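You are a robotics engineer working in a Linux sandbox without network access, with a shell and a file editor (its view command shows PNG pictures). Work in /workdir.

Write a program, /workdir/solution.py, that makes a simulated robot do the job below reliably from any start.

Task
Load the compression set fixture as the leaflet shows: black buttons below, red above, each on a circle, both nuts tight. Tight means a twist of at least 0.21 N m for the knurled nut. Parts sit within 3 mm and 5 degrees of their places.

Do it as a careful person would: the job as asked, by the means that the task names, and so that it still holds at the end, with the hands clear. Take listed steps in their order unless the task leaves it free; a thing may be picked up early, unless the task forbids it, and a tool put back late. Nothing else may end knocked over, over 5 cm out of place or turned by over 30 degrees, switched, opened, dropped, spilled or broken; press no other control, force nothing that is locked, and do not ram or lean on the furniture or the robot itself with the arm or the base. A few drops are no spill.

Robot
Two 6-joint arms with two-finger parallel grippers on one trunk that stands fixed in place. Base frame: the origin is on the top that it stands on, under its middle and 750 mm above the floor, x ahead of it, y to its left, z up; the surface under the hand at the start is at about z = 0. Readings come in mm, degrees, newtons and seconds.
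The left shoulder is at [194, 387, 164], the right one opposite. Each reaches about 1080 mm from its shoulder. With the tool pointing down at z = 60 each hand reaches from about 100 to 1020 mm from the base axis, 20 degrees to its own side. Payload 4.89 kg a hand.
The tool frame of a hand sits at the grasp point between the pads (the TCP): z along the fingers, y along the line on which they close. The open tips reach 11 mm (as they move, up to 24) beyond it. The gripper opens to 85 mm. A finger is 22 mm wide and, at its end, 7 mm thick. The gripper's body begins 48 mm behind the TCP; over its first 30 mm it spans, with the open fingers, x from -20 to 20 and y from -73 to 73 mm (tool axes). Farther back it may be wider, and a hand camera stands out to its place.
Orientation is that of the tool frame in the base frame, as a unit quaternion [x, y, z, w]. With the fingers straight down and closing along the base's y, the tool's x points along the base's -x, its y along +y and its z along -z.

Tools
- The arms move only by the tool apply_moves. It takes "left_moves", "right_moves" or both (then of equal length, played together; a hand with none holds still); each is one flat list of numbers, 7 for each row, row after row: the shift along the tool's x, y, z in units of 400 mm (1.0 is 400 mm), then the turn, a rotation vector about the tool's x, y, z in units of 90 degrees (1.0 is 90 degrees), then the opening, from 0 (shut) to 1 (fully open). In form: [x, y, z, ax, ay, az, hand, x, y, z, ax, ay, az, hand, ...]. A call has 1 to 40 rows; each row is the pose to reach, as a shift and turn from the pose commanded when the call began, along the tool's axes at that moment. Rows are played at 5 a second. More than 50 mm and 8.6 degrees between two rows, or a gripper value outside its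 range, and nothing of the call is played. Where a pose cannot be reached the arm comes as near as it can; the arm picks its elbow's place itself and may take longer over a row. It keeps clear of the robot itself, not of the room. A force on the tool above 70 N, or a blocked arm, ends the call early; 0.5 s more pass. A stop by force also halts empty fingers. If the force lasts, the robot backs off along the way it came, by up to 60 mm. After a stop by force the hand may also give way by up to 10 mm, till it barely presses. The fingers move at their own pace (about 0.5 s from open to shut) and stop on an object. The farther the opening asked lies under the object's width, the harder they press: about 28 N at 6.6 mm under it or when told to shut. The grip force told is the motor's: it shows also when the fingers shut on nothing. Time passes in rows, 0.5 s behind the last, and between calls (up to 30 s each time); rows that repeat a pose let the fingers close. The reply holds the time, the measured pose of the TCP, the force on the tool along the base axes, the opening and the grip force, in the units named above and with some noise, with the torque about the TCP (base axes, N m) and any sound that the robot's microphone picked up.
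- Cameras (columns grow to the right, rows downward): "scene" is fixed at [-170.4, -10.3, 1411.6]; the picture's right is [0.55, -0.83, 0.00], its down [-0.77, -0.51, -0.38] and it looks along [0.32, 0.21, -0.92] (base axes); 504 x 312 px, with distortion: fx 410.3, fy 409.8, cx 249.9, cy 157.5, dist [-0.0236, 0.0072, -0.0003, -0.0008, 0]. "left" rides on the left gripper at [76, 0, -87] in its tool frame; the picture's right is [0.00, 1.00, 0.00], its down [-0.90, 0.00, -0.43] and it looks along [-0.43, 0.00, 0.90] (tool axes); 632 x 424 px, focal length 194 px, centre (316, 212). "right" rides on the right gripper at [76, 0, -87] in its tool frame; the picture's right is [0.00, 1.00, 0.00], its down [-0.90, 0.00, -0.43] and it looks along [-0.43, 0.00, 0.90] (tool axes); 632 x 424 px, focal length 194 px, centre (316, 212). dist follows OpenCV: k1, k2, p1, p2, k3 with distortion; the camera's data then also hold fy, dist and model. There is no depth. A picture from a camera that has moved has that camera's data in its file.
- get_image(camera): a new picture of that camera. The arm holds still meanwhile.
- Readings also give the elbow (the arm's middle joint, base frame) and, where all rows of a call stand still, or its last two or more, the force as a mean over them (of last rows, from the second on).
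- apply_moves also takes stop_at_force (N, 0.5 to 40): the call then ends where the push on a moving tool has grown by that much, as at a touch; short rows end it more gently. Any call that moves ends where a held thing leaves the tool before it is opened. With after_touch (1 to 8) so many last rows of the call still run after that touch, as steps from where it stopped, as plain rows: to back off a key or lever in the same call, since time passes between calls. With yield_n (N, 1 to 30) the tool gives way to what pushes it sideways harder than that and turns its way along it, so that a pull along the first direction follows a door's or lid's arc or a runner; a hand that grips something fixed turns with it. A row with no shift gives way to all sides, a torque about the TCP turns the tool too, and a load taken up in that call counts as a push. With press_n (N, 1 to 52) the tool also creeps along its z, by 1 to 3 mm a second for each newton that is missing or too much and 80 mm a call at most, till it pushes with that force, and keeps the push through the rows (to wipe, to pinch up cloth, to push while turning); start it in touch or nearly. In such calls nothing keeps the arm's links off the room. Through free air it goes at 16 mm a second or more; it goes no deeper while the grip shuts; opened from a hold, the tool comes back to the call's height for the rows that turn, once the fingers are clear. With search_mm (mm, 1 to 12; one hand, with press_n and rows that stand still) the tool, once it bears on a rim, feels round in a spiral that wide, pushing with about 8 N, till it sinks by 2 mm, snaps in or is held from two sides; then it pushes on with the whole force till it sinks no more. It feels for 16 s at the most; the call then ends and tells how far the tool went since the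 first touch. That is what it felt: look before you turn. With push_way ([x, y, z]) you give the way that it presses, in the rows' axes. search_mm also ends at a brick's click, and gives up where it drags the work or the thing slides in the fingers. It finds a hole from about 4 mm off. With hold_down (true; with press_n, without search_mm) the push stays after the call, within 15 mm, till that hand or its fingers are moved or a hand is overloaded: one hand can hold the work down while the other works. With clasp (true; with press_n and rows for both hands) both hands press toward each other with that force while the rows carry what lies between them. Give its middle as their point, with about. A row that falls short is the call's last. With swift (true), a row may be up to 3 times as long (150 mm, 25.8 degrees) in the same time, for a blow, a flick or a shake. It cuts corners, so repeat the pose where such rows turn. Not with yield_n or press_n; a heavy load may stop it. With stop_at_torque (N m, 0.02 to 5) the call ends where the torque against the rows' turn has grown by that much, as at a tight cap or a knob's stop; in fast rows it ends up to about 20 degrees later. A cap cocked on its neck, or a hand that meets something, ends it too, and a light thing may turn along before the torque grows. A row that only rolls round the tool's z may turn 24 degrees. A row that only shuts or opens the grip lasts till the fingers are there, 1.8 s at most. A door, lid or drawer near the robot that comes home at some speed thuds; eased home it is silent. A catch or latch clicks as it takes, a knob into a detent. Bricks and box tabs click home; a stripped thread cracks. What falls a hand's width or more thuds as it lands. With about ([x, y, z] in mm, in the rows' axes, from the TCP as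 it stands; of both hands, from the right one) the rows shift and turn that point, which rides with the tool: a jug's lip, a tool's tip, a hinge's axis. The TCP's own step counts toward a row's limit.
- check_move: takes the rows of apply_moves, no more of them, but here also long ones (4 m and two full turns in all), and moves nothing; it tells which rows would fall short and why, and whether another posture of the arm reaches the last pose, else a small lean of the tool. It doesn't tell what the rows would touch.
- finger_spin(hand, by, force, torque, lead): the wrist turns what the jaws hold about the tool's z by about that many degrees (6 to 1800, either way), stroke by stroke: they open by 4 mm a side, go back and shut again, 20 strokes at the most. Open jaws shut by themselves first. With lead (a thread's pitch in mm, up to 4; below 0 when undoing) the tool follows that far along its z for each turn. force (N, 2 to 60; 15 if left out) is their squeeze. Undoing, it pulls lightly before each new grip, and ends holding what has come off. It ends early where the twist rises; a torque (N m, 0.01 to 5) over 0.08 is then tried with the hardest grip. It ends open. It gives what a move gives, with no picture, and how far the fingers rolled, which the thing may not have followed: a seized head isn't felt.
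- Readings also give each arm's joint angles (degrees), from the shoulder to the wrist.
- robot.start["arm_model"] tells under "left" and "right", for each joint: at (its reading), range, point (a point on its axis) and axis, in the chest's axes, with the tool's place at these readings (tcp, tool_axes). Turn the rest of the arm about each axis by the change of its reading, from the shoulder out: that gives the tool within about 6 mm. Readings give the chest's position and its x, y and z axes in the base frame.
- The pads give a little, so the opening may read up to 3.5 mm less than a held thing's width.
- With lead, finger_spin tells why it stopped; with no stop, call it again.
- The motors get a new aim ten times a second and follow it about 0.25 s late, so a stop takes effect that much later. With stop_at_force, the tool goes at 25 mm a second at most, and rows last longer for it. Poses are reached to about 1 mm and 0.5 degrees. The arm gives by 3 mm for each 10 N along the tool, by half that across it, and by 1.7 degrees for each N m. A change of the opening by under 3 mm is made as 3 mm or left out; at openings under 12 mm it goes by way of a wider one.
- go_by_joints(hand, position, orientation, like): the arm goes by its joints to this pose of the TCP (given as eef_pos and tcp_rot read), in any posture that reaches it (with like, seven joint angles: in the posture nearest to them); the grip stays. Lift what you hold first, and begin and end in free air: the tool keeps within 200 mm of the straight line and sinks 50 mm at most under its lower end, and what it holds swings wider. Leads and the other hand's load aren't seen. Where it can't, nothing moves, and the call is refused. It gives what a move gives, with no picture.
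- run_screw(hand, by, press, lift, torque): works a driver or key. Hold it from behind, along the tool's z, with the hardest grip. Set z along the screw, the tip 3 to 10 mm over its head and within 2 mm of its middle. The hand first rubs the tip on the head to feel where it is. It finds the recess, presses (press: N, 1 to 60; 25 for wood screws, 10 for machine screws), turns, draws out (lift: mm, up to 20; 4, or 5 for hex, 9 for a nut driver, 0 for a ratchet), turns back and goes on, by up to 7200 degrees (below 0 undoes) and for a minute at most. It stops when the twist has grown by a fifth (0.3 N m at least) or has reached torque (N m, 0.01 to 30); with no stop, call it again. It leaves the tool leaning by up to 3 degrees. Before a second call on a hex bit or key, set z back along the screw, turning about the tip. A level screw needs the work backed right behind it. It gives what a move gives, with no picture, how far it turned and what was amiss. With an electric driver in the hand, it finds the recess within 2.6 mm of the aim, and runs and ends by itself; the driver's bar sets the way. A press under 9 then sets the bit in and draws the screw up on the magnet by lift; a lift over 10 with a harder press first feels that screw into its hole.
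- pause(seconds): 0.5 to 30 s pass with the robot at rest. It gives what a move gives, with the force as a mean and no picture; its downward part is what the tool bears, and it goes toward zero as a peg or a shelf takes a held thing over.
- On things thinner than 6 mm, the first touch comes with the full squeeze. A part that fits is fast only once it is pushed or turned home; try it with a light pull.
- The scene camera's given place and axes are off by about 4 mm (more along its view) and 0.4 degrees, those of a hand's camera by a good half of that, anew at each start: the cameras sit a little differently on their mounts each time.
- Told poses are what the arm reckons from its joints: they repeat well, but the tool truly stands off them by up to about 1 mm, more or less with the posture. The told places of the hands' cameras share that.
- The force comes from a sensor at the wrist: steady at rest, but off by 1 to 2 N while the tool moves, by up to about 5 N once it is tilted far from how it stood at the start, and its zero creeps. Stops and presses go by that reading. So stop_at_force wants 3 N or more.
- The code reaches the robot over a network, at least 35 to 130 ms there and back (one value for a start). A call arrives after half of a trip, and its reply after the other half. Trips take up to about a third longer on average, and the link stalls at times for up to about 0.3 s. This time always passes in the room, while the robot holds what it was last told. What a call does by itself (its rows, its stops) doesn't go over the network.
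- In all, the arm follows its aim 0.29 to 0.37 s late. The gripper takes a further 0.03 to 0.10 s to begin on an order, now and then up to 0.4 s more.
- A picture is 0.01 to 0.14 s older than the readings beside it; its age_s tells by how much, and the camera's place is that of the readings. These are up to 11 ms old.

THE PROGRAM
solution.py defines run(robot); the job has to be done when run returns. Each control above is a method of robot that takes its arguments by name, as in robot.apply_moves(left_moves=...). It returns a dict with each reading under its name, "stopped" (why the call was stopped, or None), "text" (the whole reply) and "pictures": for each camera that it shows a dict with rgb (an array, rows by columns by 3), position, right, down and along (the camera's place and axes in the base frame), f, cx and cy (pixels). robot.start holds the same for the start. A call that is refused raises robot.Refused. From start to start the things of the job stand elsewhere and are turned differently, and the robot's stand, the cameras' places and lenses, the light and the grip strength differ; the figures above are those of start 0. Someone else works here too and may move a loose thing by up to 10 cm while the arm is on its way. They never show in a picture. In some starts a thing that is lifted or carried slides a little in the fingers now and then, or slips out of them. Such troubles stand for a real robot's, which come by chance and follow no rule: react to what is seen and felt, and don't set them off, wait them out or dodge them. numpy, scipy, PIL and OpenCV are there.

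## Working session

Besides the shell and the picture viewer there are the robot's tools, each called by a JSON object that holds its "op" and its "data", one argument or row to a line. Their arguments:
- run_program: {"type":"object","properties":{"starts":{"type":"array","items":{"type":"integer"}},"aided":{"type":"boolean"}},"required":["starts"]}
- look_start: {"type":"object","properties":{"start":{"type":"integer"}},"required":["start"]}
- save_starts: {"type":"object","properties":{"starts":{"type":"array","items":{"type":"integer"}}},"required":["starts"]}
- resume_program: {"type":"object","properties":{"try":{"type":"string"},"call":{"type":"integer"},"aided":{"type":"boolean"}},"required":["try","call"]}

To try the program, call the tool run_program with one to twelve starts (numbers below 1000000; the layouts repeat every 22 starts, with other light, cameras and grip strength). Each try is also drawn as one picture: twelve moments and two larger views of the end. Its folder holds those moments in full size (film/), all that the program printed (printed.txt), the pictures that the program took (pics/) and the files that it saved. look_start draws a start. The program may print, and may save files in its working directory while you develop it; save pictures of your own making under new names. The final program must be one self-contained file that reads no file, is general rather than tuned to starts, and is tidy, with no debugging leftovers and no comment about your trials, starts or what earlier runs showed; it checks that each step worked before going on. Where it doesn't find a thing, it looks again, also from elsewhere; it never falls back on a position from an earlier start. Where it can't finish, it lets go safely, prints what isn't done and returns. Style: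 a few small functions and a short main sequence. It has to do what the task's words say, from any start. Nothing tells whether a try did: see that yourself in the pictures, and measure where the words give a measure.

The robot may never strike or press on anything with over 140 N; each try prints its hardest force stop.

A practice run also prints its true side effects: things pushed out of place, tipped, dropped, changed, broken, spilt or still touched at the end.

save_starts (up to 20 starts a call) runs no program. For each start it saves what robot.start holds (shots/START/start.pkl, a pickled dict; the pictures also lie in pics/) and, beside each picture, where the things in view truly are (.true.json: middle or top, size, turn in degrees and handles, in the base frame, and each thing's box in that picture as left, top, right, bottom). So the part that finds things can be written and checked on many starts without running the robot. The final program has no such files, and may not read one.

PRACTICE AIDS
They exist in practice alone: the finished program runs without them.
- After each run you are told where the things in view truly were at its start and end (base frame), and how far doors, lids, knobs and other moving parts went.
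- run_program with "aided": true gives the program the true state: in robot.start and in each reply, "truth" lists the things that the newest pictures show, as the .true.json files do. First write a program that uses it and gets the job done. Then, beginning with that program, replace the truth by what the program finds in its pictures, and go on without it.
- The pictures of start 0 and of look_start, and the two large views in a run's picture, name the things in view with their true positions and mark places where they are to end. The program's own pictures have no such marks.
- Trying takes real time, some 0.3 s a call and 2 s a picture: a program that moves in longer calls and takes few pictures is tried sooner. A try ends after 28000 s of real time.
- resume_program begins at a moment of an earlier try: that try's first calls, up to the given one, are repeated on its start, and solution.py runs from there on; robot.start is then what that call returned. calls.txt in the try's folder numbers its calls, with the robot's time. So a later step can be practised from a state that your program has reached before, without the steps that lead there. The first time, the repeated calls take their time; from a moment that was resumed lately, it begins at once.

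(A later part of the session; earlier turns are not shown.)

```bash
cd /workdir && cat src/d_job.py
```

```text
# ---------------------------------------------------------------- the workplace

# The leaflet's order: each part's kind, its place along the base and the height of its underside.
STACK = ([("ring", at, 17.0) for at in STUDS] + [("black", at, 17.0) for at in CIRCLES] + [("platen", 0.0, 29.5)]
         + [("ring", at, 37.5) for at in STUDS] + [("red", at, 37.5) for at in CIRCLES] + [("platen", 0.0, 50.0)]
         + [("nut", at, 66.0) for at in STUDS])
PARK = {"left": (-351, 669, 430, 165, 0, 0), "right": (437, -286, 400, 0, 0, 0)}
LOOKOUTS = {"left": [(390, 450, 220, 0), (380, 620, 220, 0), (170, 660, 220, 60)],
            "right": [(530, 80, 330, 0), (350, 20, 220, 0), (190, 60, 220, 0), (200, 240, 220, 0), (370, 290, 220, 0)]}
LOOKOUT_CHANGES = [(0, 0, 0, 0), (30, 50, -50, 50), (30, -50, -50, -50)]
LOOK_DISTANCE = 80.0
CLOSE_MATCH, ROUGH_MATCH = 0.9, 0.7  # with the outline of a part on its edge; one that leans matches only roughly


class Workplace:
    """The two arms and all that is known to stand on the table."""

    def __init__(self, robot):
        self.arms = [Arm(robot, hand) for hand in ARM_FOOT]
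        self.parts, self.loaded, self.base, self.bumps = [], [], None, 0
        self.doubtful = []  # sightings of the base far from its known place
        self.tries = Counter()  # how often each arm and lean was tried for the step in hand
        # Till the survey has found the leaflets, the hands keep off the whole back of the table.
        self.furniture = [Thing("leaflet", np.array([440.0, y, 0])) for y in (-400, 0, 400, 800)]
        self.clutter = np.full(TABLE.shape[:2], 99.0)

    def other(self, arm):
        return self.arms[arm is self.arms[0]]

    def working_arm(self):
        return min(self.arms, key=lambda arm: arm.parked)

    def seat(self, step):
        kind, along, height = step
        return Thing(kind, self.base.foot + along * direction(self.base.yaw) + height * UP, self.base.yaw)

    def fixture(self):
        steps = [("base", 0, 0)] + [("stud", at, 0) for at in STUDS] + self.loaded
        return [self.seat(step) for step in steps] if self.base else []

    def deck(self):
        """The fixture's uppermost plate."""
        return [thing for thing in self.fixture() if thing.kind in LENGTH][-1]

    def obstacles(self):
        return self.parts + self.furniture + self.fixture()

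    def loose(self, kind):
        return [part for part in self.parts if part.kind == kind]

    def note(self, seen):
        """Puts parts just seen in the place of what was thought to be there."""
        self.parts = seen + [old for old in self.parts if all(flat(old.foot - new.foot) > 16 for new in seen)]

    def missing(self):
        return [step for step in STACK if step not in self.loaded]

    def lacks(self, kind):
        return len(self.loose(kind)) < sum(step[0] == kind for step in self.missing())

    def distance(self, points, things):
        cells = np.moveaxis(points[..., :2] - TABLE[0, 0, :2], -1, 0) / TABLE_STEP
        clutter = outside(ndimage.map_coordinates(self.clutter, cells, order=1, cval=99) - 2, points[..., 2] - 28)
        return np.min([clutter] + [distance_to(thing, points) for thing in things], 0)

    def room(self, arm, poses, spheres, things):
        """For each pose, the least gap between arm and things, the hand's gap to the robot, and the slack in reach."""
        links, _, roll, slack = posture(arm.hand, poses)
        hand = carried(poses, spheres)
        both = np.concatenate([links, hand], 1)
        gap = np.min(self.distance(both[..., :3], things) - both[..., 3], 1)
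        trunk = np.min(distance_to_trunk(hand[..., :3]) - hand[..., 3], 1)
        upper_arm = np.linalg.norm(hand[:, :, None, :3] - links[:, None, :7, :3], axis=3).min(2) - hand[..., 3] - 82
        return gap, np.minimum(trunk, upper_arm.min(1)), np.where(abs(roll) < 168, slack, -1)


def routes(place, arm, goal):
    """Free ways to the goal pose, best first."""
    start, things, found = arm.pose, place.obstacles(), []
    hub = ARM_FOOT[arm.hand] + {"left": [270, 10, 0], "right": [240, 540, 0]}[arm.hand]
    for height in (125, 220, 340):
        first, last = raised(arm.hand, start, height), raised(arm.hand, goal, height)
        turned_first, turned_last = np.r_[first[:3], goal[3:]], np.r_[last[:3], start[3:]]
        via = np.r_[hub[:2], height]
        for middle in ([], [turned_first], [turned_last], [np.r_[via, start[3:]], np.r_[via, goal[3:]]]):
            stops = [start, first, *middle, last, goal]
            legs = [arc(arm.hand, a, b) for a, b in zip(stops, stops[1:]) if np.abs(a - b).max() > 3]
            path = np.vstack(legs + [goal])
            gap, trunk, slack = place.room(arm, np.vstack([path, (path[1:] + path[:-1]) / 2]), arm.spheres(), things)
            wound = np.abs([unwound(arm.hand, pose) - pose for pose in path[::3]]).max() > 90
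            if min(gap.min(), trunk.min(), slack.min()) > 0 and not wound:
                found.append((len(path) + 30 * np.exp(-gap.min() / 8) + 90 * np.exp(-trunk.min() / 15), path))
    return [path for _, path in sorted(found, key=lambda route: route[0])]


def way(place, arm, goal, onward=()):
    """The best path to the goal from which the arm can also go onward, if there is one."""
    return next((path for path in routes(place, arm, goal)[:3] if arm.can_follow(path, onward)), None)


def follow(place, arm, path):
    """Takes the arm along the path; where it meets something, it backs off."""
    arm.parked, behind = False, np.vstack([arm.pose, arm.pose, path[:-2]])
    if arm.play(path):
        place.bumps += 1
        arm.go(behind[np.linalg.norm(path - arm.pose, axis=1).argmin()])
    if np.linalg.norm(arm.pose[:3] - path[-1, :3]) > 8:
        raise Trouble("the arm was stopped on its way")


def travel(place, arm, goal):
    """Takes the arm to the goal, and tells whether there was a way."""
    path = way(place, arm, goal)
    if path is not None:
        follow(place, arm, path)
    return path is not None


def park(place, arm):
    """Takes the arm out of the other one's way, and tells whether it could."""
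    arm.parked = arm.parked or travel(place, arm, np.array(PARK[arm.hand], float))
    return arm.parked


# ---------------------------------------------------------------- finding things

def views_from(place, arm, lookouts, pitch=0):
    """Pictures from those of the lookouts (x, y, z and yaw) that the arm reaches."""
    for lookout in lookouts:
        if park(place, place.other(arm)) and travel(place, arm, unwound(arm.hand, np.r_[lookout, pitch, 0])):
            yield arm.look()


def views_of_table(place, change):
    for arm in sorted(place.arms, key=lambda arm: arm.parked):
        arm.opening = FULLY_OPEN
        yield from views_from(place, arm, np.add(LOOKOUTS[arm.hand], change))


def views_of(place, arm, spot):
    """Pictures of a spot: from where the hand is, then from other sides."""
    yield arm.look()
    yaws = arm.pose[3] + np.array([90, -90, 0, 180, 45, -45])
    yield from views_from(place, arm, np.c_[spot * [1, 1, 0] + 45 * direction(yaws) + 120 * UP, yaws])


def find_furniture(place, views):
    """The leaflets, the tall pins before the neighbouring kit's leaflet, and the H-shaped rest under the platens."""
    leaflets = sorted(find_leaflets(views), key=lambda leaflet: flat(leaflet.foot - place.base.foot))
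    pins = [Thing("pins", leaflet.foot - 90 * direction(leaflet.yaw), leaflet.yaw) for leaflet in leaflets[1:]]
    rails = [Thing("rail", (platen.foot + along * direction(platen.yaw)) * [1, 1, 0], platen.yaw)
             for platen in place.loose("platen") for along in (-50, 50)]
    crossbar = [Thing("rail", np.mean([rail.foot for rail in rails], 0), rail.yaw + 90) for rail in rails[:1]]
    return leaflets + pins + rails + crossbar


def survey(place):
    """Finds the base, the parts and whatever else stands on the table."""
    views = []
    for change in LOOKOUT_CHANGES:
        views += views_of_table(place, change)
        plates = merge([plate for view in views for plate in find_plates(view)], 25)
        bases = [Thing("base", plate.foot * [1, 1, 0], plate.yaw) for plate in plates if plate.kind == "base"]
        place.parts = [Thing("platen", np.r_[plate.foot[:2], HEIGHT["rail"]], plate.yaw)
                       for plate in plates if plate.kind == "platen"]
        if bases and not place.lacks("platen"):
            break
    if not bases:
        raise Trouble("the fixture's base was not found")
    place.base = bases[0]
    if direction(place.base.yaw) @ from_nearer_foot(place.base) > 0:
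        place.base.yaw += 180  # the stud by the robot comes last, as an arm's shoulder may not pass over its nut
    place.furniture = find_furniture(place, views)
    rounds = merge([part for view in views for part in find_rounds(view)], 16)
    place.parts += [part for part in rounds if is_loose(place, part)]
    place.clutter = find_clutter(views, place.parts)


def calibrate(place, arm):
    """Finds the camera's true mount by looking at the base, or else at a platen, from all round."""
    for plate in [place.base] + place.loose("platen"):
        heading = posture(arm.hand, np.r_[plate.top, 0, 0, 0][None])[1][0]
        turns = ((0, 200), (-135, 125), (-45, 125), (45, 125), (135, 125), (135, 200))
        views = list(views_from(place, arm, [np.r_[plate.foot[:2], z, heading + roll] for roll, z in turns]))
        result = len(views) > 2 and adjust_camera(views, plate)
        if result:
            arm.mount = result[0]
            place.base = result[1] if plate is place.base else place.base
            return


def is_loose(place, part):
    """Whether a round part could stand as it was seen, on the table or on a plate, and is not yet loaded."""
    others = [thing for thing in place.obstacles() if thing.kind in LENGTH or thing.kind == "leaflet"] + place.fixture()
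    borne = part.foot[2] == 0 or any(distance_to(thing, part.foot - UP) < 0 for thing in others)
    return borne and all(distance_to(thing, part.foot + 9 * UP) > 8 * (thing.kind != "leaflet") for thing in others)


def find_on_edge(place, view, kind, match):
    """Round parts of the kind that stand on their edges on the table, where nothing else is known to stand."""
    things = [part for part in place.parts if part.tilt != ON_EDGE] + place.furniture + place.fixture()
    solids = [thing for thing in things if thing.kind != "leaflet"]
    spots = [spot for spot in blobs(view, kind, WIDTH[kind] / 2) if flat(spot - view.eye) < view.eye[2]
             and min(place.distance(spot[None], things)[0], distance_to_trunk(spot)) > 1]
    return [part for part in (fit_on_edge(view, kind, spot) for spot in spots) if part.score > match
            and all(distance_to(thing, part.foot) > HEIGHT[kind] / 2 - 1.5 for thing in solids)]


def notice(place, view):
    """Brings the loose parts up to date with a picture; gives those that it shows."""
    plates = [place.deck()] + place.loose("platen")
    levels = {0.0} | {round(plate.top[2], 1) for plate in plates if view.shows(plate.top)}
    seen = [part for z in levels for part in find_rounds(view, z) if is_loose(place, part)]
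    seen += [plate for plate in find_plates(view, 15.0)
             if plate.kind == "platen" and flat(plate.foot - place.base.foot) > 50]
    seen = merge([part for part in seen if flat(part.foot - view.eye) < max(view.eye[2], 185)], 16)
    place.note(seen)
    lacking = filter(place.lacks, view.likeness)
    seen += merge([part for kind in lacking for part in find_on_edge(place, view, kind, CLOSE_MATCH)], 16)
    place.note(seen)
    return seen


def search(place, kind):
    """Looks round the hand, then over the whole table, till no part of the kind is lacking."""
    arm, leaning = place.working_arm(), []
    nearby = views_of(place, arm, arm.pose[:3])
    for view in chain(nearby, *(views_of_table(place, change) for change in LOOKOUT_CHANGES)):
        notice(place, view)
        if not place.lacks(kind):
            return
        leaning += find_on_edge(place, view, kind, ROUGH_MATCH) if kind != "platen" else []
    place.note(sorted(merge(leaning, 16), key=lambda part: -part.score)[:3])


def base_sightings(place, view):
    """Places of the base, by the circles or the two rings on the fixture's uppermost plate."""
    z, yaw = place.deck().top[2], place.base.yaw
    fits = [fit_circles(view, np.r_[plate.foot[:2], z], turn(plate.yaw * UP))
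            for plate in find_plates(view, z) if abs(plate.top[2] - z) < 2.5]
    slips = place.base.foot + np.outer(CIRCLES[::2], direction(yaw))  # where a ring or nut passes for the third circle
    marks = [(middle, axes[:, 0]) for middle, axes, support in fits if support > 0.7 and flat(middle - slips).min() > 6]
    rings = [part.foot for part in find_rounds(view, z)
             if part.kind == "ring" and all(flat(part.foot - loose.foot) > 28 for loose in place.loose("ring"))]
    marks += [((a + b) / 2, a - b) for a, b in combinations(rings, 2) if abs(flat(a - b) - 2 * STUDS[1]) < 2.5]
    return [Thing("base", middle * [1, 1, 0], yaw + wrap(bearing(along) - yaw, 180)) for middle, along in marks]


def see_fixture(place, view):
    """Brings the base's place up to date, if the picture shows it; it takes two pictures to show it elsewhere."""
    sightings = base_sightings(place, view)
    for known, seen in product([place.base] + place.doubtful, sightings):
        if flat(seen.foot - known.foot) < 10:
            place.base, place.doubtful = seen, []
            return True
    place.doubtful = sightings or place.doubtful
    return False


def see_held_platen(arm):
    """Finds how a platen lies in the hand; it may have slid down or tipped."""
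    if arm.held.kind != "platen":
        return
    view, axes = arm.look(), arm.axes @ arm.held_axes
    top = arm.foot_of_held() + HEIGHT["platen"] * axes[:, 2]
    fits = [fit_circles(view, top - slide * UP, axes, 5, 5, (7, 5, 3, 2.5, 2.5)) for slide in (0, 4, 8, 12)]
    top, axes, support = max(fits, key=lambda fit: fit[2])
    if support > 0.55:
        arm.held_foot = (top - HEIGHT["platen"] * axes[:, 2] - arm.pose[:3]) @ arm.axes
        arm.held_axes = arm.axes.T @ axes


# ---------------------------------------------------------------- picking

NO_LEAN = (0, 0)
LEANS = [(pitch, 0) for pitch in range(-36, 49, 12)]
TIPPING_LEANS = (60, 0), (-30, 0)  # the hand swings from the one to the other to tip a part by a quarter turn
STROKES = np.arange(45, 151, 15)  # how far the hand may turn a nut before it grips anew
PLATEN_END = 70.0  # where a platen is held to be slid, from its middle
SLIDE = 12.0  # how far down a part may have slid in the fingers


def lean_of(pose):
    return tuple(12 * np.round(pose[4:] / 12))


def grasp_pose(part, yaw, lean, tips=None):
    """The pose at which the shut fingers hold the part where it stands, their tips so far above its underside."""
    pose = np.r_[part.foot, yaw, lean]
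    axes, pitch = tool_axes(pose), np.radians(lean[0])
< truncated lines 293-524 >
...on(arm, seat, pose):
    """Feels the held ring or platen on to the studs and lowers it."""
    if not any(sunk > 3.5 for sunk in pecks(arm, shifted(pose, (HEIGHT["stud"] - seat.foot[2]) * UP))):
        raise Trouble(f"a {seat.kind} does not go on its stud")
    lower(arm, np.r_[arm.pose[:2], pose[2:]])


def stroke_angle(place, arm, nut, pose):
    """How far the hand can turn the nut in one stroke from the pose."""
    _, planned = best_stroke(stances(place, arm, nut, lean_of(pose)), pose)
    for angle in STROKES[STROKES <= planned][::-1]:
        path = screwing(pose, nut.foot, angle)
        if all(map(arm.can_follow, with_margin([*path, backed_off(path[-1], LOOK_DISTANCE)]))):
            return int(angle)
    place.tries[arm, lean_of(pose)] += 5
    raise Trouble("there is no room to turn a nut")


def start_nut(place, arm, seat, pose):
    """Turns the held nut on its stud under light pressure, till it holds against a pull."""
    angle = stroke_angle(place, arm, seat, pose)
    for _ in pecks(arm, shifted(pose, (HEIGHT["stud"] - seat.foot[2]) * UP)):
        arm.play(screwing(arm.pose, arm.foot_of_held(), angle), press_n=4, push_way=(-UP @ arm.axes).tolist())
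        if arm.go(shifted(arm.pose, 8 * UP), step=1, stop_at_force=9) and arm.pose[2] > pose[2] - 4:
            return
    raise Trouble("a nut does not take its thread")


def withdraw(arm):
    arm.release()
    arm.go(backed_off(arm.pose, np.clip(170 - arm.pose[2], 0, LOOK_DISTANCE)))


def hover_at_seat(place, arm, step, lean):
    seat = place.seat(step)
    poses = [pose_for(arm, seat, pose) for _, pose in seat_stances(place, arm, seat, lean)]
    pose = hover(place, arm, poses, rise_over(seat))
    if pose is None:
        place.tries[arm, lean] += 5
        raise Trouble(f"the seat of a {seat.kind} cannot be reached")
    return pose


def inspect(place, arm, steps):
    """Looks at the fixture anew; those of the steps' buttons that it does not see on their circles are missing."""
    buttons, fixture_seen = dict.fromkeys(steps), False
    for view in views_of(place, arm, place.deck().top):
        fixture_seen = see_fixture(place, view) or fixture_seen
        buttons = {step: fit_round(view, step[0], place.seat(step).foot) or seen for step, seen in buttons.items()}
        if fixture_seen and all(buttons.values()):
            break
    for step, seen in buttons.items():
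        if not seen or flat(seen.foot - place.seat(step).foot) > 2:
            place.loaded.remove(step)
            raise Trouble(f"a {step[0]} button is off its circle")


def deliver(place, step, arm, lean):
    """Puts the held part on its seat, as the fixture now stands, and checks that it sits there."""
    kind = step[0]
    hover_at_seat(place, arm, step, lean)
    for view in islice(views_of(place, arm, place.deck().top), 3 if kind == "platen" else 7):
        if see_fixture(place, view):
            break
    pose, seat = hover_at_seat(place, arm, step, lean), place.seat(step)
    if kind in BUTTONS:
        set_down(arm, pose)
    elif kind == "nut":
        start_nut(place, arm, seat, pose)
    else:
        see_held_platen(arm)
        thread_on(arm, seat, pose_for(arm, seat, pose))
    withdraw(arm)
    place.loaded.append(step)
    inspect(place, arm, [step for step in place.loaded if step[0] == kind and kind in BUTTONS])


def free_spots(place, kind):
    """Places on the table, between the arms, with room for a part and the fingers; score is that room."""
    cells = TABLE[::5, ::5].reshape(-1, 3)
    cells = cells[(flat(cells - ARM_FOOT["left"]) > 275) & (flat(cells - ARM_FOOT["right"]) < 880)
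                  & (abs(cells[:, 0] - 290) < 140) & (cells[:, 1] > -40)]
    half = (LENGTH.get(kind, WIDTH[kind]) - WIDTH[kind] / 2) / 2
    for yaw in range(0, 180, 15) if kind == "platen" else [0]:
        spine = np.linspace(-half, half, 9)[:, None, None] * direction(yaw)
        rooms = place.distance(cells + spine + UP, place.obstacles()).min(0) - WIDTH[kind] / 2
        yield from (Thing(kind, cell, yaw, room) for cell, room in zip(cells, rooms) if room > 12)


def spots_for_held(place, arm):
    spots = free_spots(place, arm.held.kind)
    return sorted(spots, key=lambda spot: flat(spot.foot - arm.pose[:3]) / 20 - min(spot.score, 45))[:80]


def set_aside(place, arm):
    """Puts the held part where the other arm reaches it too, or else back where it was."""
    part, lean = arm.held, lean_of(arm.pose)
    tips_clear = part.kind != "platen" or arm.held_foot[2] > fingertip(arm.gap)
    shared = (spot for spot in spots_for_held(place, arm)
              if tips_clear and stances(place, place.other(arm), spot, NO_LEAN) and stances(place, arm, spot, lean))
    for spot in chain(islice(shared, 8), [part]):
        poses = [pose_for(arm, spot, pose) for _, pose in stances(place, arm, spot, lean)[:3]]
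        pose = hover(place, arm, poses, rise=SLIDE + 10)
        if pose is not None:
            see_held_platen(arm)
            set_down(arm, pose_for(arm, spot, pose))
            withdraw(arm)
            place.parts.append(spot)
            return
    raise Trouble(f"there is no free spot for a {part.kind}")


def tip_over(arm, part):
    """Tips a round part by a quarter turn towards its yaw; gives it as it lies then."""
    tipped, (before, after) = replace(part, tilt=part.tilt - ON_EDGE), TIPPING_LEANS
    pose, swung = grasp_pose(part, part.yaw, before), np.r_[0, 0, 0, part.yaw, after]
    arm.go(backed_off(arm.pose, 26), rest=0)
    reach_down(arm, pose)
    arm.grip(part)
    middle = arm.held_foot + part.height / 2 * UP @ arm.axes
    swung[:3] = part.foot + tipped.height / 2 * UP - tool_axes(swung) @ middle
    arm.go(shifted(pose, 25 * UP), rest=0)
    arm.go(shifted(swung, 20 * UP))
    arm.go(shifted(swung, -4 * UP), step=2, stop_at_force=5)
    arm.release()
    return tipped


def tipping_spots(place, arm, leans):
    """The held part at free spots, each with a yaw at which the hand has room in all of the leans."""
    for spot in spots_for_held(place, arm)[::4]:
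        costs = [{round(pose[3]): cost for cost, pose in stances(place, arm, spot, lean)} for lean in leans]
        for yaw in sorted(set.intersection(*map(set, costs)), key=lambda yaw: sum(cost[yaw] for cost in costs))[:2]:
            yield replace(arm.held, foot=spot.foot, yaw=yaw)


def turn_up(place, arm, lean):
    """Takes the held part, which had fallen over, to a free spot and tips it there till it is upright."""
    leans = (lean, *TIPPING_LEANS)
    for part in tipping_spots(place, arm, leans):
        poses = [grasp_pose(part, part.yaw, lean) for lean in leans]
        pose = hover(place, arm, [pose_for(arm, part, poses[0])], rise=SLIDE + 10)
        if pose is not None and all(map(arm.can_follow, with_margin(poses))):
            set_down(arm, pose)
            arm.release()
            while part.tilt != UPRIGHT:
                part = tip_over(arm, part)
            place.parts.append(part)
            return


def regroup(place):
    """After a step that failed: lifts the hand clear, empties it and takes a fresh look."""
    arm = place.working_arm()
    if arm.held and not arm.go(shifted(arm.pose, max(125 - arm.pose[2], 0) * UP), step=5, stop_at_force=25):
        set_aside(place, arm)
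    else:
        withdraw(arm)
    notice(place, arm.look())


def persist(place, work, *arguments):
    """Does a piece of work, beginning it anew after a mishap or to change the grip."""
    place.tries.clear()
    for tries_left in reversed(range(12)):
        try:
            return work(place, *arguments)
        except Trouble as trouble:
            if not tries_left or place.bumps > 1:
                raise
            print(f"Beginning a step anew, as {trouble}.")
        try:
            regroup(place)
        except Trouble:
            regroup(place)


def load_next(place):
    step = place.missing()[0]
    arm, lean = fetch(place, step)
    if arm.held.tilt != UPRIGHT:
        turn_up(place, arm, lean)
        raise Trouble(f"a {step[0]} had fallen over")
    deliver(place, step, arm, lean)


# ---------------------------------------------------------------- tightening

SNUG, TIGHT, FIRM = 0.18, 0.25, 0.28  # twists in N m; what counts as tight leaves a margin for the sensor's noise
LEVER = 2.45  # how far the platen's middle rises for each mm that one nut alone presses its end down


def hover_at_nut(place, nut):
    """Brings a hand before a nut on its stud; gives the arm, its pose for a grip and how far it may turn."""
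    plans = [(ways, arm) for arm in place.arms for lean in LEANS if (ways := seat_stances(place, arm, nut, lean))]
    for ways, arm in sorted(plans, key=lambda plan: plan[0][0][0]):
        arm.opening = WIDTH["nut"] + JAW_PLAY
        pose = hover(place, arm, [pose for _, pose in ways[:8]])
        if pose is not None:
            place.tries[arm, lean_of(pose)] += 1
            nut.foot = (fit_round(arm.look(), "nut", nut.foot) or nut).foot
            pose = grasp_pose(nut, pose[3], lean_of(pose), tips=3)
            return arm, pose, stroke_angle(place, arm, nut, shifted(pose, (place.deck().top[2] - nut.foot[2] - 2) * UP))
    raise Trouble("a nut cannot be reached")


def feel(arm, pose):
    """The height at which the shut fingertips meet something, at about the pose."""
    opening, arm.opening = arm.opening, 0
    arm.go(shifted(pose, 14 * UP))
    touched = [arm.go(shifted(pose, -6 * UP), step=step, stop_at_force=5) for step in (2.5, 1)]
    height = tip_corner(arm.pose)[2]
    arm.go(shifted(pose, 20 * UP))
    arm.set_jaws(opening)
    if not touched[-1]:
        raise Trouble("the fingers found nothing to touch")
    return height


def platen_heights(place, arm, pose):
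    """Feels the upper platen's middle as often as asked, always in the same way, and comes back before the pose."""
    spot = Thing("nut", place.deck().top)
    touches = [on_tips(spot.foot, free) for _, free in stances(place, arm, spot, lean_of(pose))]
    touches.sort(key=lambda touch: abs(touch[3] - pose[3]))
    while (touch := hover(place, arm, touches[:8])) is not None:
        height, touches = feel(arm, touch), [touch]
        if hover(place, arm, [pose]) is None:
            break
        yield height
    place.tries[arm, lean_of(pose)] += 5
    raise Trouble("the upper platen cannot be reached")


def turn_nut(arm, nut, pose, stroke, distance):
    """Screws a nut down by the distance, or up if that is below zero."""
    pose, by = grasp_pose(nut, pose[3], lean_of(pose), tips=5), abs(distance) / PITCH * 360
    reach_down(arm, pose)
    for angle in np.diff(np.r_[0:by:stroke, by]):
        path = screwing(pose, nut.foot, angle)
        arm.stroke(path, undo=distance < 0)
        pose[2] = path[-1, 2]
    arm.go(backed_off(pose, 35))


def run_down(place, nut, first):
    """Turns a nut down till the fingertips feel that it stands just over the platen.

    The first nut can be set more finely: it is turned on till it tips the platen, and then back by as much.
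    """
    arm, pose, stroke = hover_at_nut(place, nut)
    heights, seated = platen_heights(place, arm, pose), place.deck().top[2]
    level = next(heights)
    for _ in range(12):
        gap = feel(arm, on_tips(np.r_[nut.foot[:2], seated + HEIGHT["nut"]], pose)) - HEIGHT["nut"] - level
        nut.foot[2] = seated + gap
        if gap < 0.25 and not first:
            return withdraw(arm)
        if gap < 0.25 and (rise := next(heights) - level) > 0.25:
            turn_nut(arm, nut, pose, stroke, -rise / LEVER)
            return withdraw(arm)
        turn_nut(arm, nut, pose, stroke, max(0.75 * gap, 0.2))
    raise Trouble("a nut does not run down its thread")


def nip_up(place, nut):
    """Turns a nut on by a little in the hardest grip, step by step; gives the highest twist that it bore."""
    arm, pose, _ = hover_at_nut(place, nut)
    reach_down(arm, pose)
    at_rest, highest, arm.opening = arm.twist_about(nut.foot), 0, 0
    arm.play(pose[None], rest=0)
    for turned in range(4, STROKES[0], 4):
        arm.play(screwing(arm.pose, nut.foot, 4)[1:], rest=0)
        highest = max(highest, arm.twist_about(nut.foot) - at_rest)
        if highest > FIRM or highest < SNUG and turned > 30:
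            break
    withdraw(arm)
    return highest


def tighten(place):
    """Makes both nuts tight and gives the twists that they bore.

    They are levelled first and then worked by turns, as buttons creep out from under a slanting platen.
    """
    nuts = [place.seat(step) for step in STACK[-2:]]
    for nut in reversed(nuts):
        persist(place, run_down, nut, nut is nuts[-1])
    twist, others_twist = 0, FIRM
    for _ in range(20):
        previous, twist = twist, persist(place, nip_up, nuts[0])
        if min(previous, twist) > TIGHT:
            return previous, twist
        if twist > min(others_twist - 0.1, TIGHT):  # else this nut lags, and has to catch up first
            nuts, others_twist = nuts[::-1], twist
    raise Trouble("the nuts do not come tight")


def views_from_side(place):
    """Pictures that look in between the fixture's plates."""
    yaws = place.base.yaw + np.array([90, -90, 65, -65, 115, -115, 50, -50])
    for arm in sorted(place.arms, key=lambda arm: arm.parked):
        arm.opening = FULLY_OPEN
        yield from views_from(place, arm, np.c_[place.base.foot - 65 * direction(yaws) + 100 * UP, yaws], pitch=-48)


def check_buttons(place):
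    """Checks, to about a millimetre more than is allowed, that no button has crept away while the nuts were turned."""
    inspect(place, place.working_arm(), [])
    buttons = [thing for thing in place.fixture() if thing.kind in BUTTONS]
    looks = ([creep(view, button) for button in buttons] for view in islice(views_from_side(place), 3))
    kept = any(flat(shifts - np.median(shifts, 0)).max() < 4 for shifts in looks)
    park(place, place.working_arm())
    if not kept:
        raise Trouble("the buttons are not all seen on their circles")


# ---------------------------------------------------------------- the job

def stand_back(place):
    """Sets down whatever is still held and takes the hands away."""
    arm = place.working_arm()
    if arm.held:
        arm.go(np.r_[arm.pose[:2], 15, arm.pose[3:]], step=3, stop_at_force=6)
    withdraw(arm)
    if not park(place, arm):
        travel(place, arm, shifted(arm.pose, [40, 0, 100]))


def run(robot):
    place = Workplace(robot)
    try:
        survey(place)
        for arm in reversed(place.arms):
            calibrate(place, arm)
        while place.missing():
            persist(place, load_next)
        twists = tighten(place)
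        check_buttons(place)
        print(f"The fixture is loaded, and its nuts bore {twists[0]:.2f} and {twists[1]:.2f} N m.")
    except Trouble as trouble:
        print(f"Not finished: {trouble}. Parts not loaded: {', '.join(step[0] for step in place.missing()) or 'none'}.")
    with suppress(Trouble):
        stand_back(place)
```

```bash
cd /workdir && sed -n 288,530p src/d_job.py
```

```text
def grasp_pose(part, yaw, lean, tips=None):
    """The pose at which the shut fingers hold the part where it stands, their tips so far above its underside."""
    pose = np.r_[part.foot, yaw, lean]
    axes, pitch = tool_axes(pose), np.radians(lean[0])
    end = (tips or max(part.height / 2 - 7.5, 1.5)) + PAD_HALF_WIDTH * abs(np.sin(pitch))
    towards_corner = np.clip(15 * pitch, -8, 8) * np.cos(pitch) * direction(yaw)
    return shifted(pose, end * UP - towards_corner - fingertip(WIDTH[part.kind] - 2) * axes[:, 2])


def stances(place, arm, part, lean, aside=0):
    """Costs and poses at which the arm could hold the part where it stands, best first.

    With aside, the hand stands so far off the part's middle, towards its camera, and may be turned any way.
    """
    yaws = part.yaw + np.arange(0, 360, 180 if part.oblong and not aside else 15)
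    poses = np.array([unwound(arm.hand, grasp_pose(part.moved(-aside * direction(yaw)), yaw, lean)) for yaw in yaws])
    above = [np.array([backed_off(pose, back) for pose in poses]) for back in (0, 15, 35, 55, LOOK_DISTANCE)]
    things = [t for t in place.obstacles() if t.kind == "leaflet"
              or t.top[2] > part.foot[2] + 3 and (t.kind != part.kind or flat(t.foot - part.foot) > 8)]
    spheres = hand_spheres(WIDTH[part.kind] + JAW_PLAY)
    gap, trunk, slack = np.min([place.room(arm, level, spheres, things) for level in above], 0)
    cost = (8 * np.exp(-gap / 4) + 23 * np.exp(-trunk / 12) + 3 * np.exp(-slack / 10)
            + 1.5 * max(lean[0] / 12, -lean[0] / 8) ** 1.5
            + (posture(arm.hand, poses)[2] / 130) ** 2 + abs(poses[:, 3] - arm.pose[3]) / 400
            + 3 * arm.parked + place.tries[arm, lean] ** 2)
    least_gap = 14 if lean == TIPPING_LEANS[0] else 1  # leaning so far, the gripper's body hangs low over the table
    free = np.flatnonzero((gap > least_gap) & (trunk > 0) & (slack > 0))
    return [(cost[i], poses[i]) for i in free[np.argsort(cost[free])]]


def best_stroke(ways, pose):
    """Cost and angle of the best clockwise turn from the pose that stays among the free stances."""
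    costs = {round((pose[3] - free[3]) / 15): cost for cost, free in ways}
    return min((max(costs.get(i, np.inf) for i in range(angle // 15 + 1)) + 600 / angle, angle) for angle in STROKES)


def seat_stances(place, arm, seat, lean):
    """The stances at a seat; at a nut's, the hand needs room to turn."""
    ways = stances(place, arm, seat, lean)
    if seat.kind == "nut":
        ways = [(cost, pose) for _, pose in ways if (cost := best_stroke(ways, pose)[0]) < np.inf]
    return sorted(ways, key=lambda way: way[0])


def approach(place, arm, poses, rise):
    """The first of the poses that the arm reaches from rise above, and the path to a look's distance before it."""
    for pose in poses if park(place, place.other(arm)) else []:
        start = backed_off(pose, LOOK_DISTANCE)
        onward = with_margin([start, shifted(pose, rise * UP), shifted(pose, -3 * UP)])
        path = [] if np.abs(start - arm.pose).max() < 5 else way(place, arm, start, onward)
        if path is not None:
            return pose, path
    return None, []


def hover(place, arm, poses, rise=0.0):
    """Takes the arm to a look's distance before one of the poses; gives that pose, or None."""
    pose, path = approach(place, arm, poses, rise)
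    if len(path):
        follow(place, arm, path)
    return pose


def rise_over(seat):
    """From how far above its seat a part is lowered."""
    return SLIDE + (10 if seat.kind in BUTTONS else HEIGHT["stud"] - seat.foot[2])


def reaches(place, seat, arm, lean):
    poses = [pose for _, pose in seat_stances(place, arm, seat, lean)]
    return approach(place, arm, poses, rise_over(seat))[0] is not None


def grips(place, step):
    """Ways to take a part for the step; those that do not lead straight to the seat cost more."""
    for arm, lean in product(place.arms, LEANS):
        onward = seat_stances(place, arm, place.seat(step), lean)
        for part, along in product(place.loose(step[0]), (0, -PLATEN_END, PLATEN_END) if step[0] == "platen" else [0]):
            off_centre, direct = along * direction(part.yaw), bool(onward) and not along
            extra = onward[0][0] if direct else 50 + abs(along) / 2
            on_fixture = distance_to(place.deck(), part.foot) < 1
            if ways := stances(place, arm, part.moved(off_centre), lean):
                cost = ways[0][0] + extra - 80 * on_fixture
                yield cost, [pose for _, pose in ways[:8]], arm, part, off_centre, direct


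def choose_grip(place, step):
    """Brings a hand before the part that is best to take for the step."""
    reaches_seat = cache(partial(reaches, place, place.seat(step)))
    for _, poses, arm, part, off_centre, direct in sorted(grips(place, step), key=lambda grip: grip[0]):
        arm.opening, lean = WIDTH[part.kind] + JAW_PLAY, lean_of(poses[0])
        if (not direct or reaches_seat(arm, lean)) and (pose := hover(place, arm, poses)) is not None:
            place.tries[arm, lean] += 1
            return arm, pose, part, off_centre, direct
    rescue(place, step[0])
    raise Trouble(f"no {step[0]} lay within easy reach")


def look_closely(place, arm, part):
    """The part as the hand's camera now shows it; the looking ends when it has turned up elsewhere."""
    place.parts.remove(part)
    others = len(place.loose(part.kind))
    for view in views_of(place, arm, part.foot):
        sightings = notice(place, view)
        sightings += find_on_edge(place, view, part.kind, ROUGH_MATCH) if part.tilt == ON_EDGE else []
        for seen in sightings:
            if seen.kind == part.kind and flat(seen.foot - part.foot) < 8:
                place.note([seen])
                return seen
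        if len(place.loose(part.kind)) > others and not place.lacks(part.kind):
            break
    raise Trouble(f"a {part.kind} is not where it was")


def reach_down(arm, pose):
    arm.go(backed_off(pose, 26))
    if arm.go(pose, step=5, stop_at_force=8):
        raise Trouble("something is in the fingers' way")


def rescue(place, kind):
    """Takes a round part that lies in a tight spot in whatever way there is, and sets it aside."""
    parts = place.loose(kind) if kind != "platen" else []
    ways = [(cost + aside + 8 * part.oblong * np.cos(np.radians(pose[3] - part.yaw)) ** 2, arm, part, pose)
            for arm, part, lean, aside in product(place.arms, parts, LEANS[1:5], (1, 4, 7))
            for cost, pose in stances(place, arm, part, lean, aside)[:4]]
    for _, arm, part, pose in sorted(ways, key=lambda way: way[0])[:30]:
        arm.opening = WIDTH[kind] + JAW_PLAY
        if hover(place, arm, [pose]) is not None:
            place.tries[arm, lean_of(pose)] += 1
            seen = look_closely(place, arm, part)
            pose = shifted(pose, seen.foot - part.foot)
            if hover(place, arm, [pose]) is not None:
                place.parts.remove(seen)
                reach_down(arm, pose)
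                arm.grip(seen, anyhow=True)
                arm.go(backed_off(pose, LOOK_DISTANCE))
                set_aside(place, arm)
            return
    place.parts = [part for part in place.parts if part not in parts]  # they will be sought anew


def feel_for_collar(arm, nut, pose):
    """Notes whether the nut that the pose would grip is turned over, by the width of its top."""
    opening, pitch = arm.opening, lean_of(pose)[0]
    towards_corner = np.sign(pitch) * max(8 - abs(pitch) / 4, 0) * direction(pose[3])
    reach_down(arm, shifted(pose, 12 * UP - towards_corner))
    arm.set_jaws(WIDTH["nut"] / 2)
    width = arm.gap
    arm.set_jaws(opening)
    if width < WIDTH["nut"] / 2 + 2:
        raise Trouble("the fingers missed the top of a nut")
    if width < WIDTH["nut"] - 4:
        arm.go(backed_off(pose, LOOK_DISTANCE))
        knurl_drop = sum(KNURL) - HEIGHT["nut"]
        nut.foot[:2] = (fit_round(arm.look(), "nut", nut.foot - knurl_drop * UP) or nut).foot[:2]
        nut.tilt = TURNED_OVER


def draw_out(place, arm):
    """Slides the platen that is held by one end a little away from the robot; its rest may come along."""
    platen = arm.held
    shift = 28 * max(direction(platen.yaw + np.array([90, -90])), key=lambda across: across @ from_nearer_foot(platen))
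    arm.go(shifted(arm.pose, shift), step=5, stop_at_force=20)
    arm.release()
    place.parts.append(platen.moved(shift))
    place.furniture += [thing.moved(shift) for thing in place.furniture if thing.kind == "rail"]


def fetch(place, step):
    """Picks up a part for the step; gives the arm that holds it and the hand's lean."""
    if place.lacks(step[0]):
        search(place, step[0])
    arm, pose, part, off_centre, direct = choose_grip(place, step)
    part, lean = look_closely(place, arm, part), lean_of(pose)
    yaw = pose[3] + wrap(part.yaw - pose[3], 180) if part.oblong else pose[3]
    on_rest = part.kind == "platen" and part.foot[2] > HEIGHT["rail"] - 3
    pose = grasp_pose(part.moved(off_centre), yaw, lean, tips=-5 if on_rest and direct else None)
    if hover(place, arm, [pose]) is None:
        raise Trouble(f"a {part.kind} cannot be reached")
    place.parts.remove(part)
    if part.kind == "nut" and part.tilt == UPRIGHT and any("nut" in each.lost for each in place.arms):
        feel_for_collar(arm, part, pose)
    reach_down(arm, pose)
    arm.grip(part)
    if off_centre.any():
        draw_out(place, arm)
        raise Trouble("a platen lies too near the robot to be lifted")
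    arm.go(backed_off(pose, LOOK_DISTANCE))
    return arm, lean


# ---------------------------------------------------------------- placing

PECKS = np.vstack([np.zeros((3, 3)), 1.2 * direction(np.arange(0, 360, 60)), 2.4 * direction(np.arange(0, 360, 40))])


def pose_for(arm, seat, pose):
    """The pose near the given one that stands the held part on the seat."""
    yaw = bearing((tool_axes(pose) @ arm.held_axes)[:, 0])
    yaw += wrap(seat.yaw - yaw, 180) if seat.kind == "platen" else 0
    axes = turn(yaw * UP) @ arm.held_axes.T
    return pose_of(arm.hand, seat.foot - axes @ arm.held_foot, axes)


def pecks(arm, pose):
    """Lowers the held part on a stud's end again and again, round about the pose; yields how far it sank."""
    height = SLIDE
    for offset in PECKS:
        arm.go(shifted(pose, offset + height * UP))
        for _ in range(2):
            if not arm.go(shifted(pose, offset - 6 * UP), step=1, stop_at_force=6):
                break
        sunk = pose[2] - arm.pose[2]
        height = max(-sunk, 0) + 3
        yield sunk


def lower(arm, pose):
    """Lowers the held part till it rests on something, at about the pose."""
    arm.go(shifted(pose, SLIDE * UP), step=4, stop_at_force=8)
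    for _ in range(3):
        if not arm.go(shifted(pose, -6 * UP), step=1.5, stop_at_force=5):
            raise Trouble(f"a {arm.held.kind} found nothing to rest on")
        if arm.pose[2] < pose[2] + 1.5:
            return
    if arm.pose[2] > pose[2] + SLIDE + 3:
        raise Trouble(f"a {arm.held.kind} does not go down")


def set_down(arm, pose):
    arm.go(shifted(pose, (SLIDE + 10) * UP))
    lower(arm, pose)


def thread_on(arm, seat, pose):
    """Feels the held ring or platen on to the studs and lowers it."""
    if not any(sunk > 3.5 for sunk in pecks(arm, shifted(pose, (HEIGHT["stud"] - seat.foot[2]) * UP))):
        raise Trouble(f"a {seat.kind} does not go on its stud")
    lower(arm, np.r_[arm.pose[:2], pose[2:]])
```

```bash
cd /workdir && cat src/c_arm.py src/z_dev.py build.sh; cat t40.py
```

```text
# ---------------------------------------------------------------- moving an arm

class Trouble(Exception):
    """A step that did not work."""


class Arm:
    """One arm with its latest readings, its camera and what it holds."""

    def __init__(self, robot, hand):
        self.robot, self.hand = robot, hand
        self.opening, self.mount, self.parked = FULLY_OPEN, np.zeros(6), False
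        self.held = self.held_foot = self.held_axes = self.held_widths = None
        self.lost = []  # the kinds of the parts that did not stay in the hand
        self.read(robot.start)

    def read(self, reply):
        self.axes = Rotation.from_quat(reply[f"{self.hand}_tcp_rot"]).as_matrix()
        self.pose = pose_of(self.hand, reply[f"{self.hand}_eef_pos"], self.axes)
        self.gap = reply[f"{self.hand}_opening"]
        self.force, self.torque = reply[f"{self.hand}_contact_force"], reply[f"{self.hand}_ft_torque"]
        return reply

    def twist_about(self, point):
        """The torque on the hand about the upright through the point, in N m."""
        return self.torque[2] + np.cross(self.pose[:3] - point, self.force)[2] / 1000

    def rows(self, path, openings=None):
        turns = Rotation.from_matrix(self.axes.T @ tool_axes(path)).as_rotvec(degrees=True)
        for before, this in zip(turns, turns[1:]):
            if np.linalg.norm(this - before) > 180:
                this -= 360 * this / np.linalg.norm(this)
        shifts = (path[:, :3] - self.pose[:3]) @ self.axes
        rows = np.c_[shifts / 400, turns / 90, np.broadcast_to(openings or self.opening, len(path)) / FULLY_OPEN]
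        return {f"{self.hand}_moves": rows.ravel().tolist()}

    def move(self, path, openings=None, **options):
        try:
            return self.read(self.robot.apply_moves(**self.rows(path, openings), **options))
        except self.robot.Refused as refusal:
            raise Trouble("the arm is not where it should be") from refusal

    def play(self, path, rest=2, **options):
        """Follows the path and rests at its end; tells whether it was stopped on the way."""
        path = np.vstack([path] + [path[-1]] * rest)
        for piece in np.array_split(path, -(-len(path) // 24)):
            stopped = self.move(piece, **options)["stopped"]
            if self.held and not self.held_widths[0] - 3.5 < self.gap < self.held_widths[1] + 2:
                self.lost.append(self.held.kind)
                self.held = None
                raise Trouble(f"a {self.lost[-1]} did not stay in the hand")
            if stopped:
                return True
        return False

    def go(self, goal, step=42.0, **options):
        return self.play(straight(self.pose, goal, step), **options)

    def can_follow(self, path, onward=()):
        """Asks the robot whether it reaches every pose without meeting itself."""
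        some = path[np.unique(np.linspace(0, len(path) - 1, 28).round().astype(int))]
        try:
            return "fall short" not in self.robot.check_move(**self.rows(np.vstack([some, *onward])))["text"]
        except self.robot.Refused:
            return False

    def look(self):
        picture = self.robot.get_image(camera=self.hand)["pictures"][self.hand]
        return View(picture, self.pose[:3], self.gap, self.mount)

    def set_jaws(self, opening):
        self.opening = opening
        self.play(self.pose[None], rest=3)

    def grip(self, part, anyhow=False):
        """Shuts the jaws on the part and notes where in the hand it lies; the jaws centre it."""
        width, height = WIDTH[part.kind], HEIGHT[part.kind]
        self.held, self.held_widths = part, (height, np.hypot(width, height)) if anyhow else (width, width)
        self.set_jaws(self.held_widths[0] - SQUEEZE)
        self.held_foot = (part.foot - self.pose[:3]) @ self.axes * [1, 0, 1]
        self.held_axes = self.axes.T @ turn(part.yaw * UP)

    def foot_of_held(self):
        return self.pose[:3] + self.axes @ self.held_foot

    def release(self):
        self.held = None
        self.set_jaws(min(self.gap + JAW_PLAY, FULLY_OPEN))

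    def stroke(self, path, undo):
        """Goes along the path and comes back, with a nut in the grip on the way out or, to undo it, on the way back."""
        grip = WIDTH["nut"] - SQUEEZE
        out, back = (self.opening, grip) if undo else (grip, self.opening)
        openings = [self.opening] + [out] * len(path) + [back] * len(path) + [self.opening]
        self.move(np.vstack([path[0], path, path[::-1], path[0]]), openings)
        if self.gap < WIDTH["nut"] + 2:
            raise Trouble("the hand was stopped while it turned a nut")

    def spheres(self):
        if self.held is None:
            return hand_spheres(self.opening)
        length, width = (size.get(self.held.kind, WIDTH[self.held.kind]) for size in (LENGTH, WIDTH))
        body = np.stack(np.meshgrid(np.linspace(4 - length / 2, length / 2 - 4, int(length // 12)),
                                    [4 - width / 2, 0, width / 2 - 4], [4]), -1).reshape(-1, 3)
        return np.vstack([hand_spheres(self.gap), np.insert(self.held_foot + body @ self.held_axes.T, 3, 4, 1)])


# ================= development harness (not part of the final program) =================
import pickle as _pk, time as _tm, traceback as _tb, functools as _ft
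np.set_printoptions(suppress=True, precision=2, linewidth=220)
TRACED = 'survey calibrate adjust_camera fetch deliver thread_on start_nut stroke_angle inspect hover park set_aside look_closely search regroup see_fixture see_held_platen lower draw_out feel_for_collar tip_over turn_up rescue find_on_edge reaches feel feel_platen turn_nut run_down nip_up stand_back check_buttons creep'.split()
_L = []; _P = []; _depth = [0]
def _say(*a):
    _L.append('  ' * _depth[0] + ' '.join(str(x) for x in a))
def _fmt(x):
    if isinstance(x, Thing): return f"{x.kind}{x.foot.round(2)}y{x.yaw:.1f}" + (f"T{x.tilt}s{x.score:.2f}" if x.tilt else '')
    if isinstance(x, Arm): return x.hand
    if isinstance(x, (Workplace, View)): return ''
    if isinstance(x, np.ndarray): return str(x.round(2)) if x.size <= 9 else f'arr{x.shape}'
    if isinstance(x, (list, tuple)): return '(' + ','.join(_fmt(y) for y in x) + ')' if len(x) < 5 else f'list{len(x)}'
    if isinstance(x, float): return f'{x:.2f}'
    return str(x)
_stack = []
def _snap(place):
    T = getattr(place.arms[0].robot, 'truth', None) or []; b = [x for x in T if x['name'] == 'fixture base']
    if not b: return
    c = np.array(b[0]['centre']); R = turn(b[0]['yaw'] * UP).T; o = []
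    for x in T:
        q = R @ (np.array(x['centre']) - c); k = x['name'].split()[-1][0]
        if k in 'bn' and x is not b[0] and abs(q[0]) < 100 and abs(q[1]) < 40: o.append((k, x['centre'][2] > 33, round(q[0]), f"{q[0]:.0f},{q[1]:.0f}" if k == 'b' else f"n{x['centre'][2]:.0f}@{x['yaw']:.0f}"))
    _say(f"SNAP t{place.arms[0].robot.t:.0f}", c[:2], ' '.join(x[3] for x in sorted(o)))
def _trace(name):
    if name not in globals(): return
    f = globals()[name]
    @_ft.wraps(f)
    def g(*a, **k):
        n = len(_L); _say('>', name, *[_fmt(x) for x in a]); _depth[0] += 1; _stack.append((name, [_pk.loads(_pk.dumps(x.__dict__)) if isinstance(x, Thing) else x if isinstance(x,(tuple,str,np.ndarray)) else None for x in a]))
        try: r = f(*a, **k)
        except Trouble as e:
            if not getattr(e,'told',0): _say('!! TROUBLE', e); e.told = 1
            raise
        finally: _depth[0] -= 1; _stack.pop()
        if name == 'see_fixture' and r: r0 = r; r = a[0].base
        if name == 'see_held_platen' and a[0].held.kind == 'platen': _say('held', a[0].held_foot, Rotation.from_matrix(a[0].axes @ a[0].held_axes).as_euler('ZYX', degrees=True))
        if len(_L) == n + 1:
            if name == 'park' and r: _L.pop()
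            else: _L[-1] += ' -> ' + _fmt(r)
        else: _say('<', name, _fmt(r))
        if name in ('run_down', 'nip_up', 'stand_back'): _snap(a[0])
        return bool(r) if name == 'see_fixture' else r
    globals()[name] = g
for _n in TRACED: _trace(_n)
class _Spy:
    def __init__(s, r): s.truth = None; s.r = r; s.start = r.start; s.Refused = r.Refused; s.n = 0; s.t = r.start['time']; s.place = None; s.last = dict(r.start)
    def __getattr__(s, name):
        def call(**k):
            s.n += 1
            try: o = getattr(s.r, name)(**k)
            except s.Refused as e:
                _say(f'#{s.n}', name, 'REFUSED', e); raise
            if name == 'finger_spin' and not hasattr(_Spy, 'k'): _Spy.k = 1; _say([(a, b) for a, b in o.items() if not a.startswith(('left', 'right', 'text', 'pictures', 'truth','chest'))])
            if o.get('truth'): s.truth = o['truth']
            h = k.get('hand') or k.get('camera') or ('left' if 'left_moves' in k else 'right')
            opt = {a: b for a, b in k.items() if not a.endswith('_moves')}
            if name == 'get_image':
                arm = [a for a in s.place.arms if a.hand == h][0]; p = dict(o['pictures'][h]); p['rgb'] = cv2.imencode('.png', p['rgb'])[1]
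                _P.append(dict(n=s.n, hand=h, pic=p, truth=o.get('truth'), pose=arm.pose, gap=arm.gap, mount=arm.mount, stack=list(_stack), loaded=len(s.place.loaded),
                               held=arm.held and (arm.held.kind, arm.held_foot, arm.held_axes), base=s.place.base and dict(s.place.base.__dict__)))
                _say(f'#{s.n} pic', len(_P) - 1, *([(t['centre'], t['yaw']) for t in o.get('truth') or [] if 'nut' in t['name'] or 'base' in t['name']] if len(s.place.loaded) > 12 else []))
            elif name == 'check_move':
                if 'short' in o['text']: _say(f'#{s.n} check', o['text'][:20], o['text'][o['text'].find('(row'):][:90])
            else:
                s.t = o['time']; e = Rotation.from_matrix(Rotation.from_quat(o[h + '_tcp_rot']).as_matrix() @ DOWN).as_euler('ZYX', degrees=True)
                _say(f'#{s.n} t{s.t:.0f}', name if name != 'apply_moves' else f"{h[0]}{len(k[h + '_moves']) // 7}", opt or '', o[h + '_eef_pos'], e.round(1), 'F', o[h + '_contact_force'], 'T', o[h + '_ft_torque'], 'w', o[h + '_opening'], o[h + '_grip_force'], repr(o['stopped']) if 'stop_at_torque' in k else '',
                     *[l.replace('; the commanded pose is now the measured one','').replace('the force on the tool changed by as much as was asked','force') for l in o['text'].split('\n') if not l.startswith(('time', 'left_', 'right_', 'chest', 'left j', 'right j')) and l.strip()])
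            return o
        return call
_run = run; _init = Workplace.__init__
def run(robot):
    spy = _Spy(robot); t0 = _tm.time()
    def init(self, r): _init(self, r); spy.place = self
    Workplace.__init__ = init
    try: _run(spy)
    except Exception: _say(_tb.format_exc()); print(_tb.format_exc()[-600:])
    finally:
        print(f'loaded {len(spy.place.loaded)} sim {spy.t:.0f}s calls {spy.n} pics {len(_P)} real {_tm.time() - t0:.0f}s')
        open('log.txt', 'w').write('\n'.join(_L) + '\n'); _pk.dump(_P, open('pics.pkl', 'wb'))
#!/bin/sh
# ./build.sh dev  -> with logging harness;  ./build.sh -> final
cd /workdir; cat src/a_vision.py src/b_motion.py src/c_arm.py src/d_job.py > core.py
cp core.py solution.py; [ "$1" = dev ] && cat src/z_dev.py >> solution.py
python3 -c "import solution" && wc -l solution.py
# per nip visit: readings, true turn of both nuts, largest button drift so far
import sys,re,glob,numpy as np
def snap(l):
    t=l.split(']')[1].split()
    b=[tuple(map(float,x.split(','))) for x in t if ',' in x]; n=[float(x.split('@')[1]) for x in t if '@' in x]
    return np.array(b),np.array(n)
for d in sorted(sum([glob.glob(f'runs/{r}*') for r in sys.argv[1:]],[])):
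    try: L=open(d+'/log.txt').read().split('\n')
    except: continue
    first=None; out=[]; pl=[]; cur=None
    for i,l in enumerate(L):
        s=l.strip()
        if s.startswith('< feel_platen'): pl.append(s.split()[-1])
        if s.startswith('> nip_up'): cur=[]; rest=None
        m=re.search(r' [lr](\d+) .*T \[(.*?)\] w (\S+)',s)
        if cur is not None and m:
            tz=float(m[2].split(',')[2])
            if m[1]=='1': cur.append(tz-rest)
            elif not cur: rest=tz
        if s.startswith('SNAP'):
            b,n=snap(s)
            if cur is None: first=(b,n); last=n
            elif first is not None and len(n)==2==len(last):
                dr=np.abs(b-first[0]).max() if b.shape==first[0].shape else -1
                t=((last-n+180)%360-180).astype(int); last=n
                out.append(f"{max(cur[1:] or [0])*100:.0f}/{len(cur)-1}({t[0]},{t[1]})d{dr:.0f}"); cur=None
                first=first; keep=first
            if out: cur=None; first=keep
    print(d[5:].replace('_start','/'),f"L{int(d.split('start')[1])%22}",*pl,'|',*out)
```

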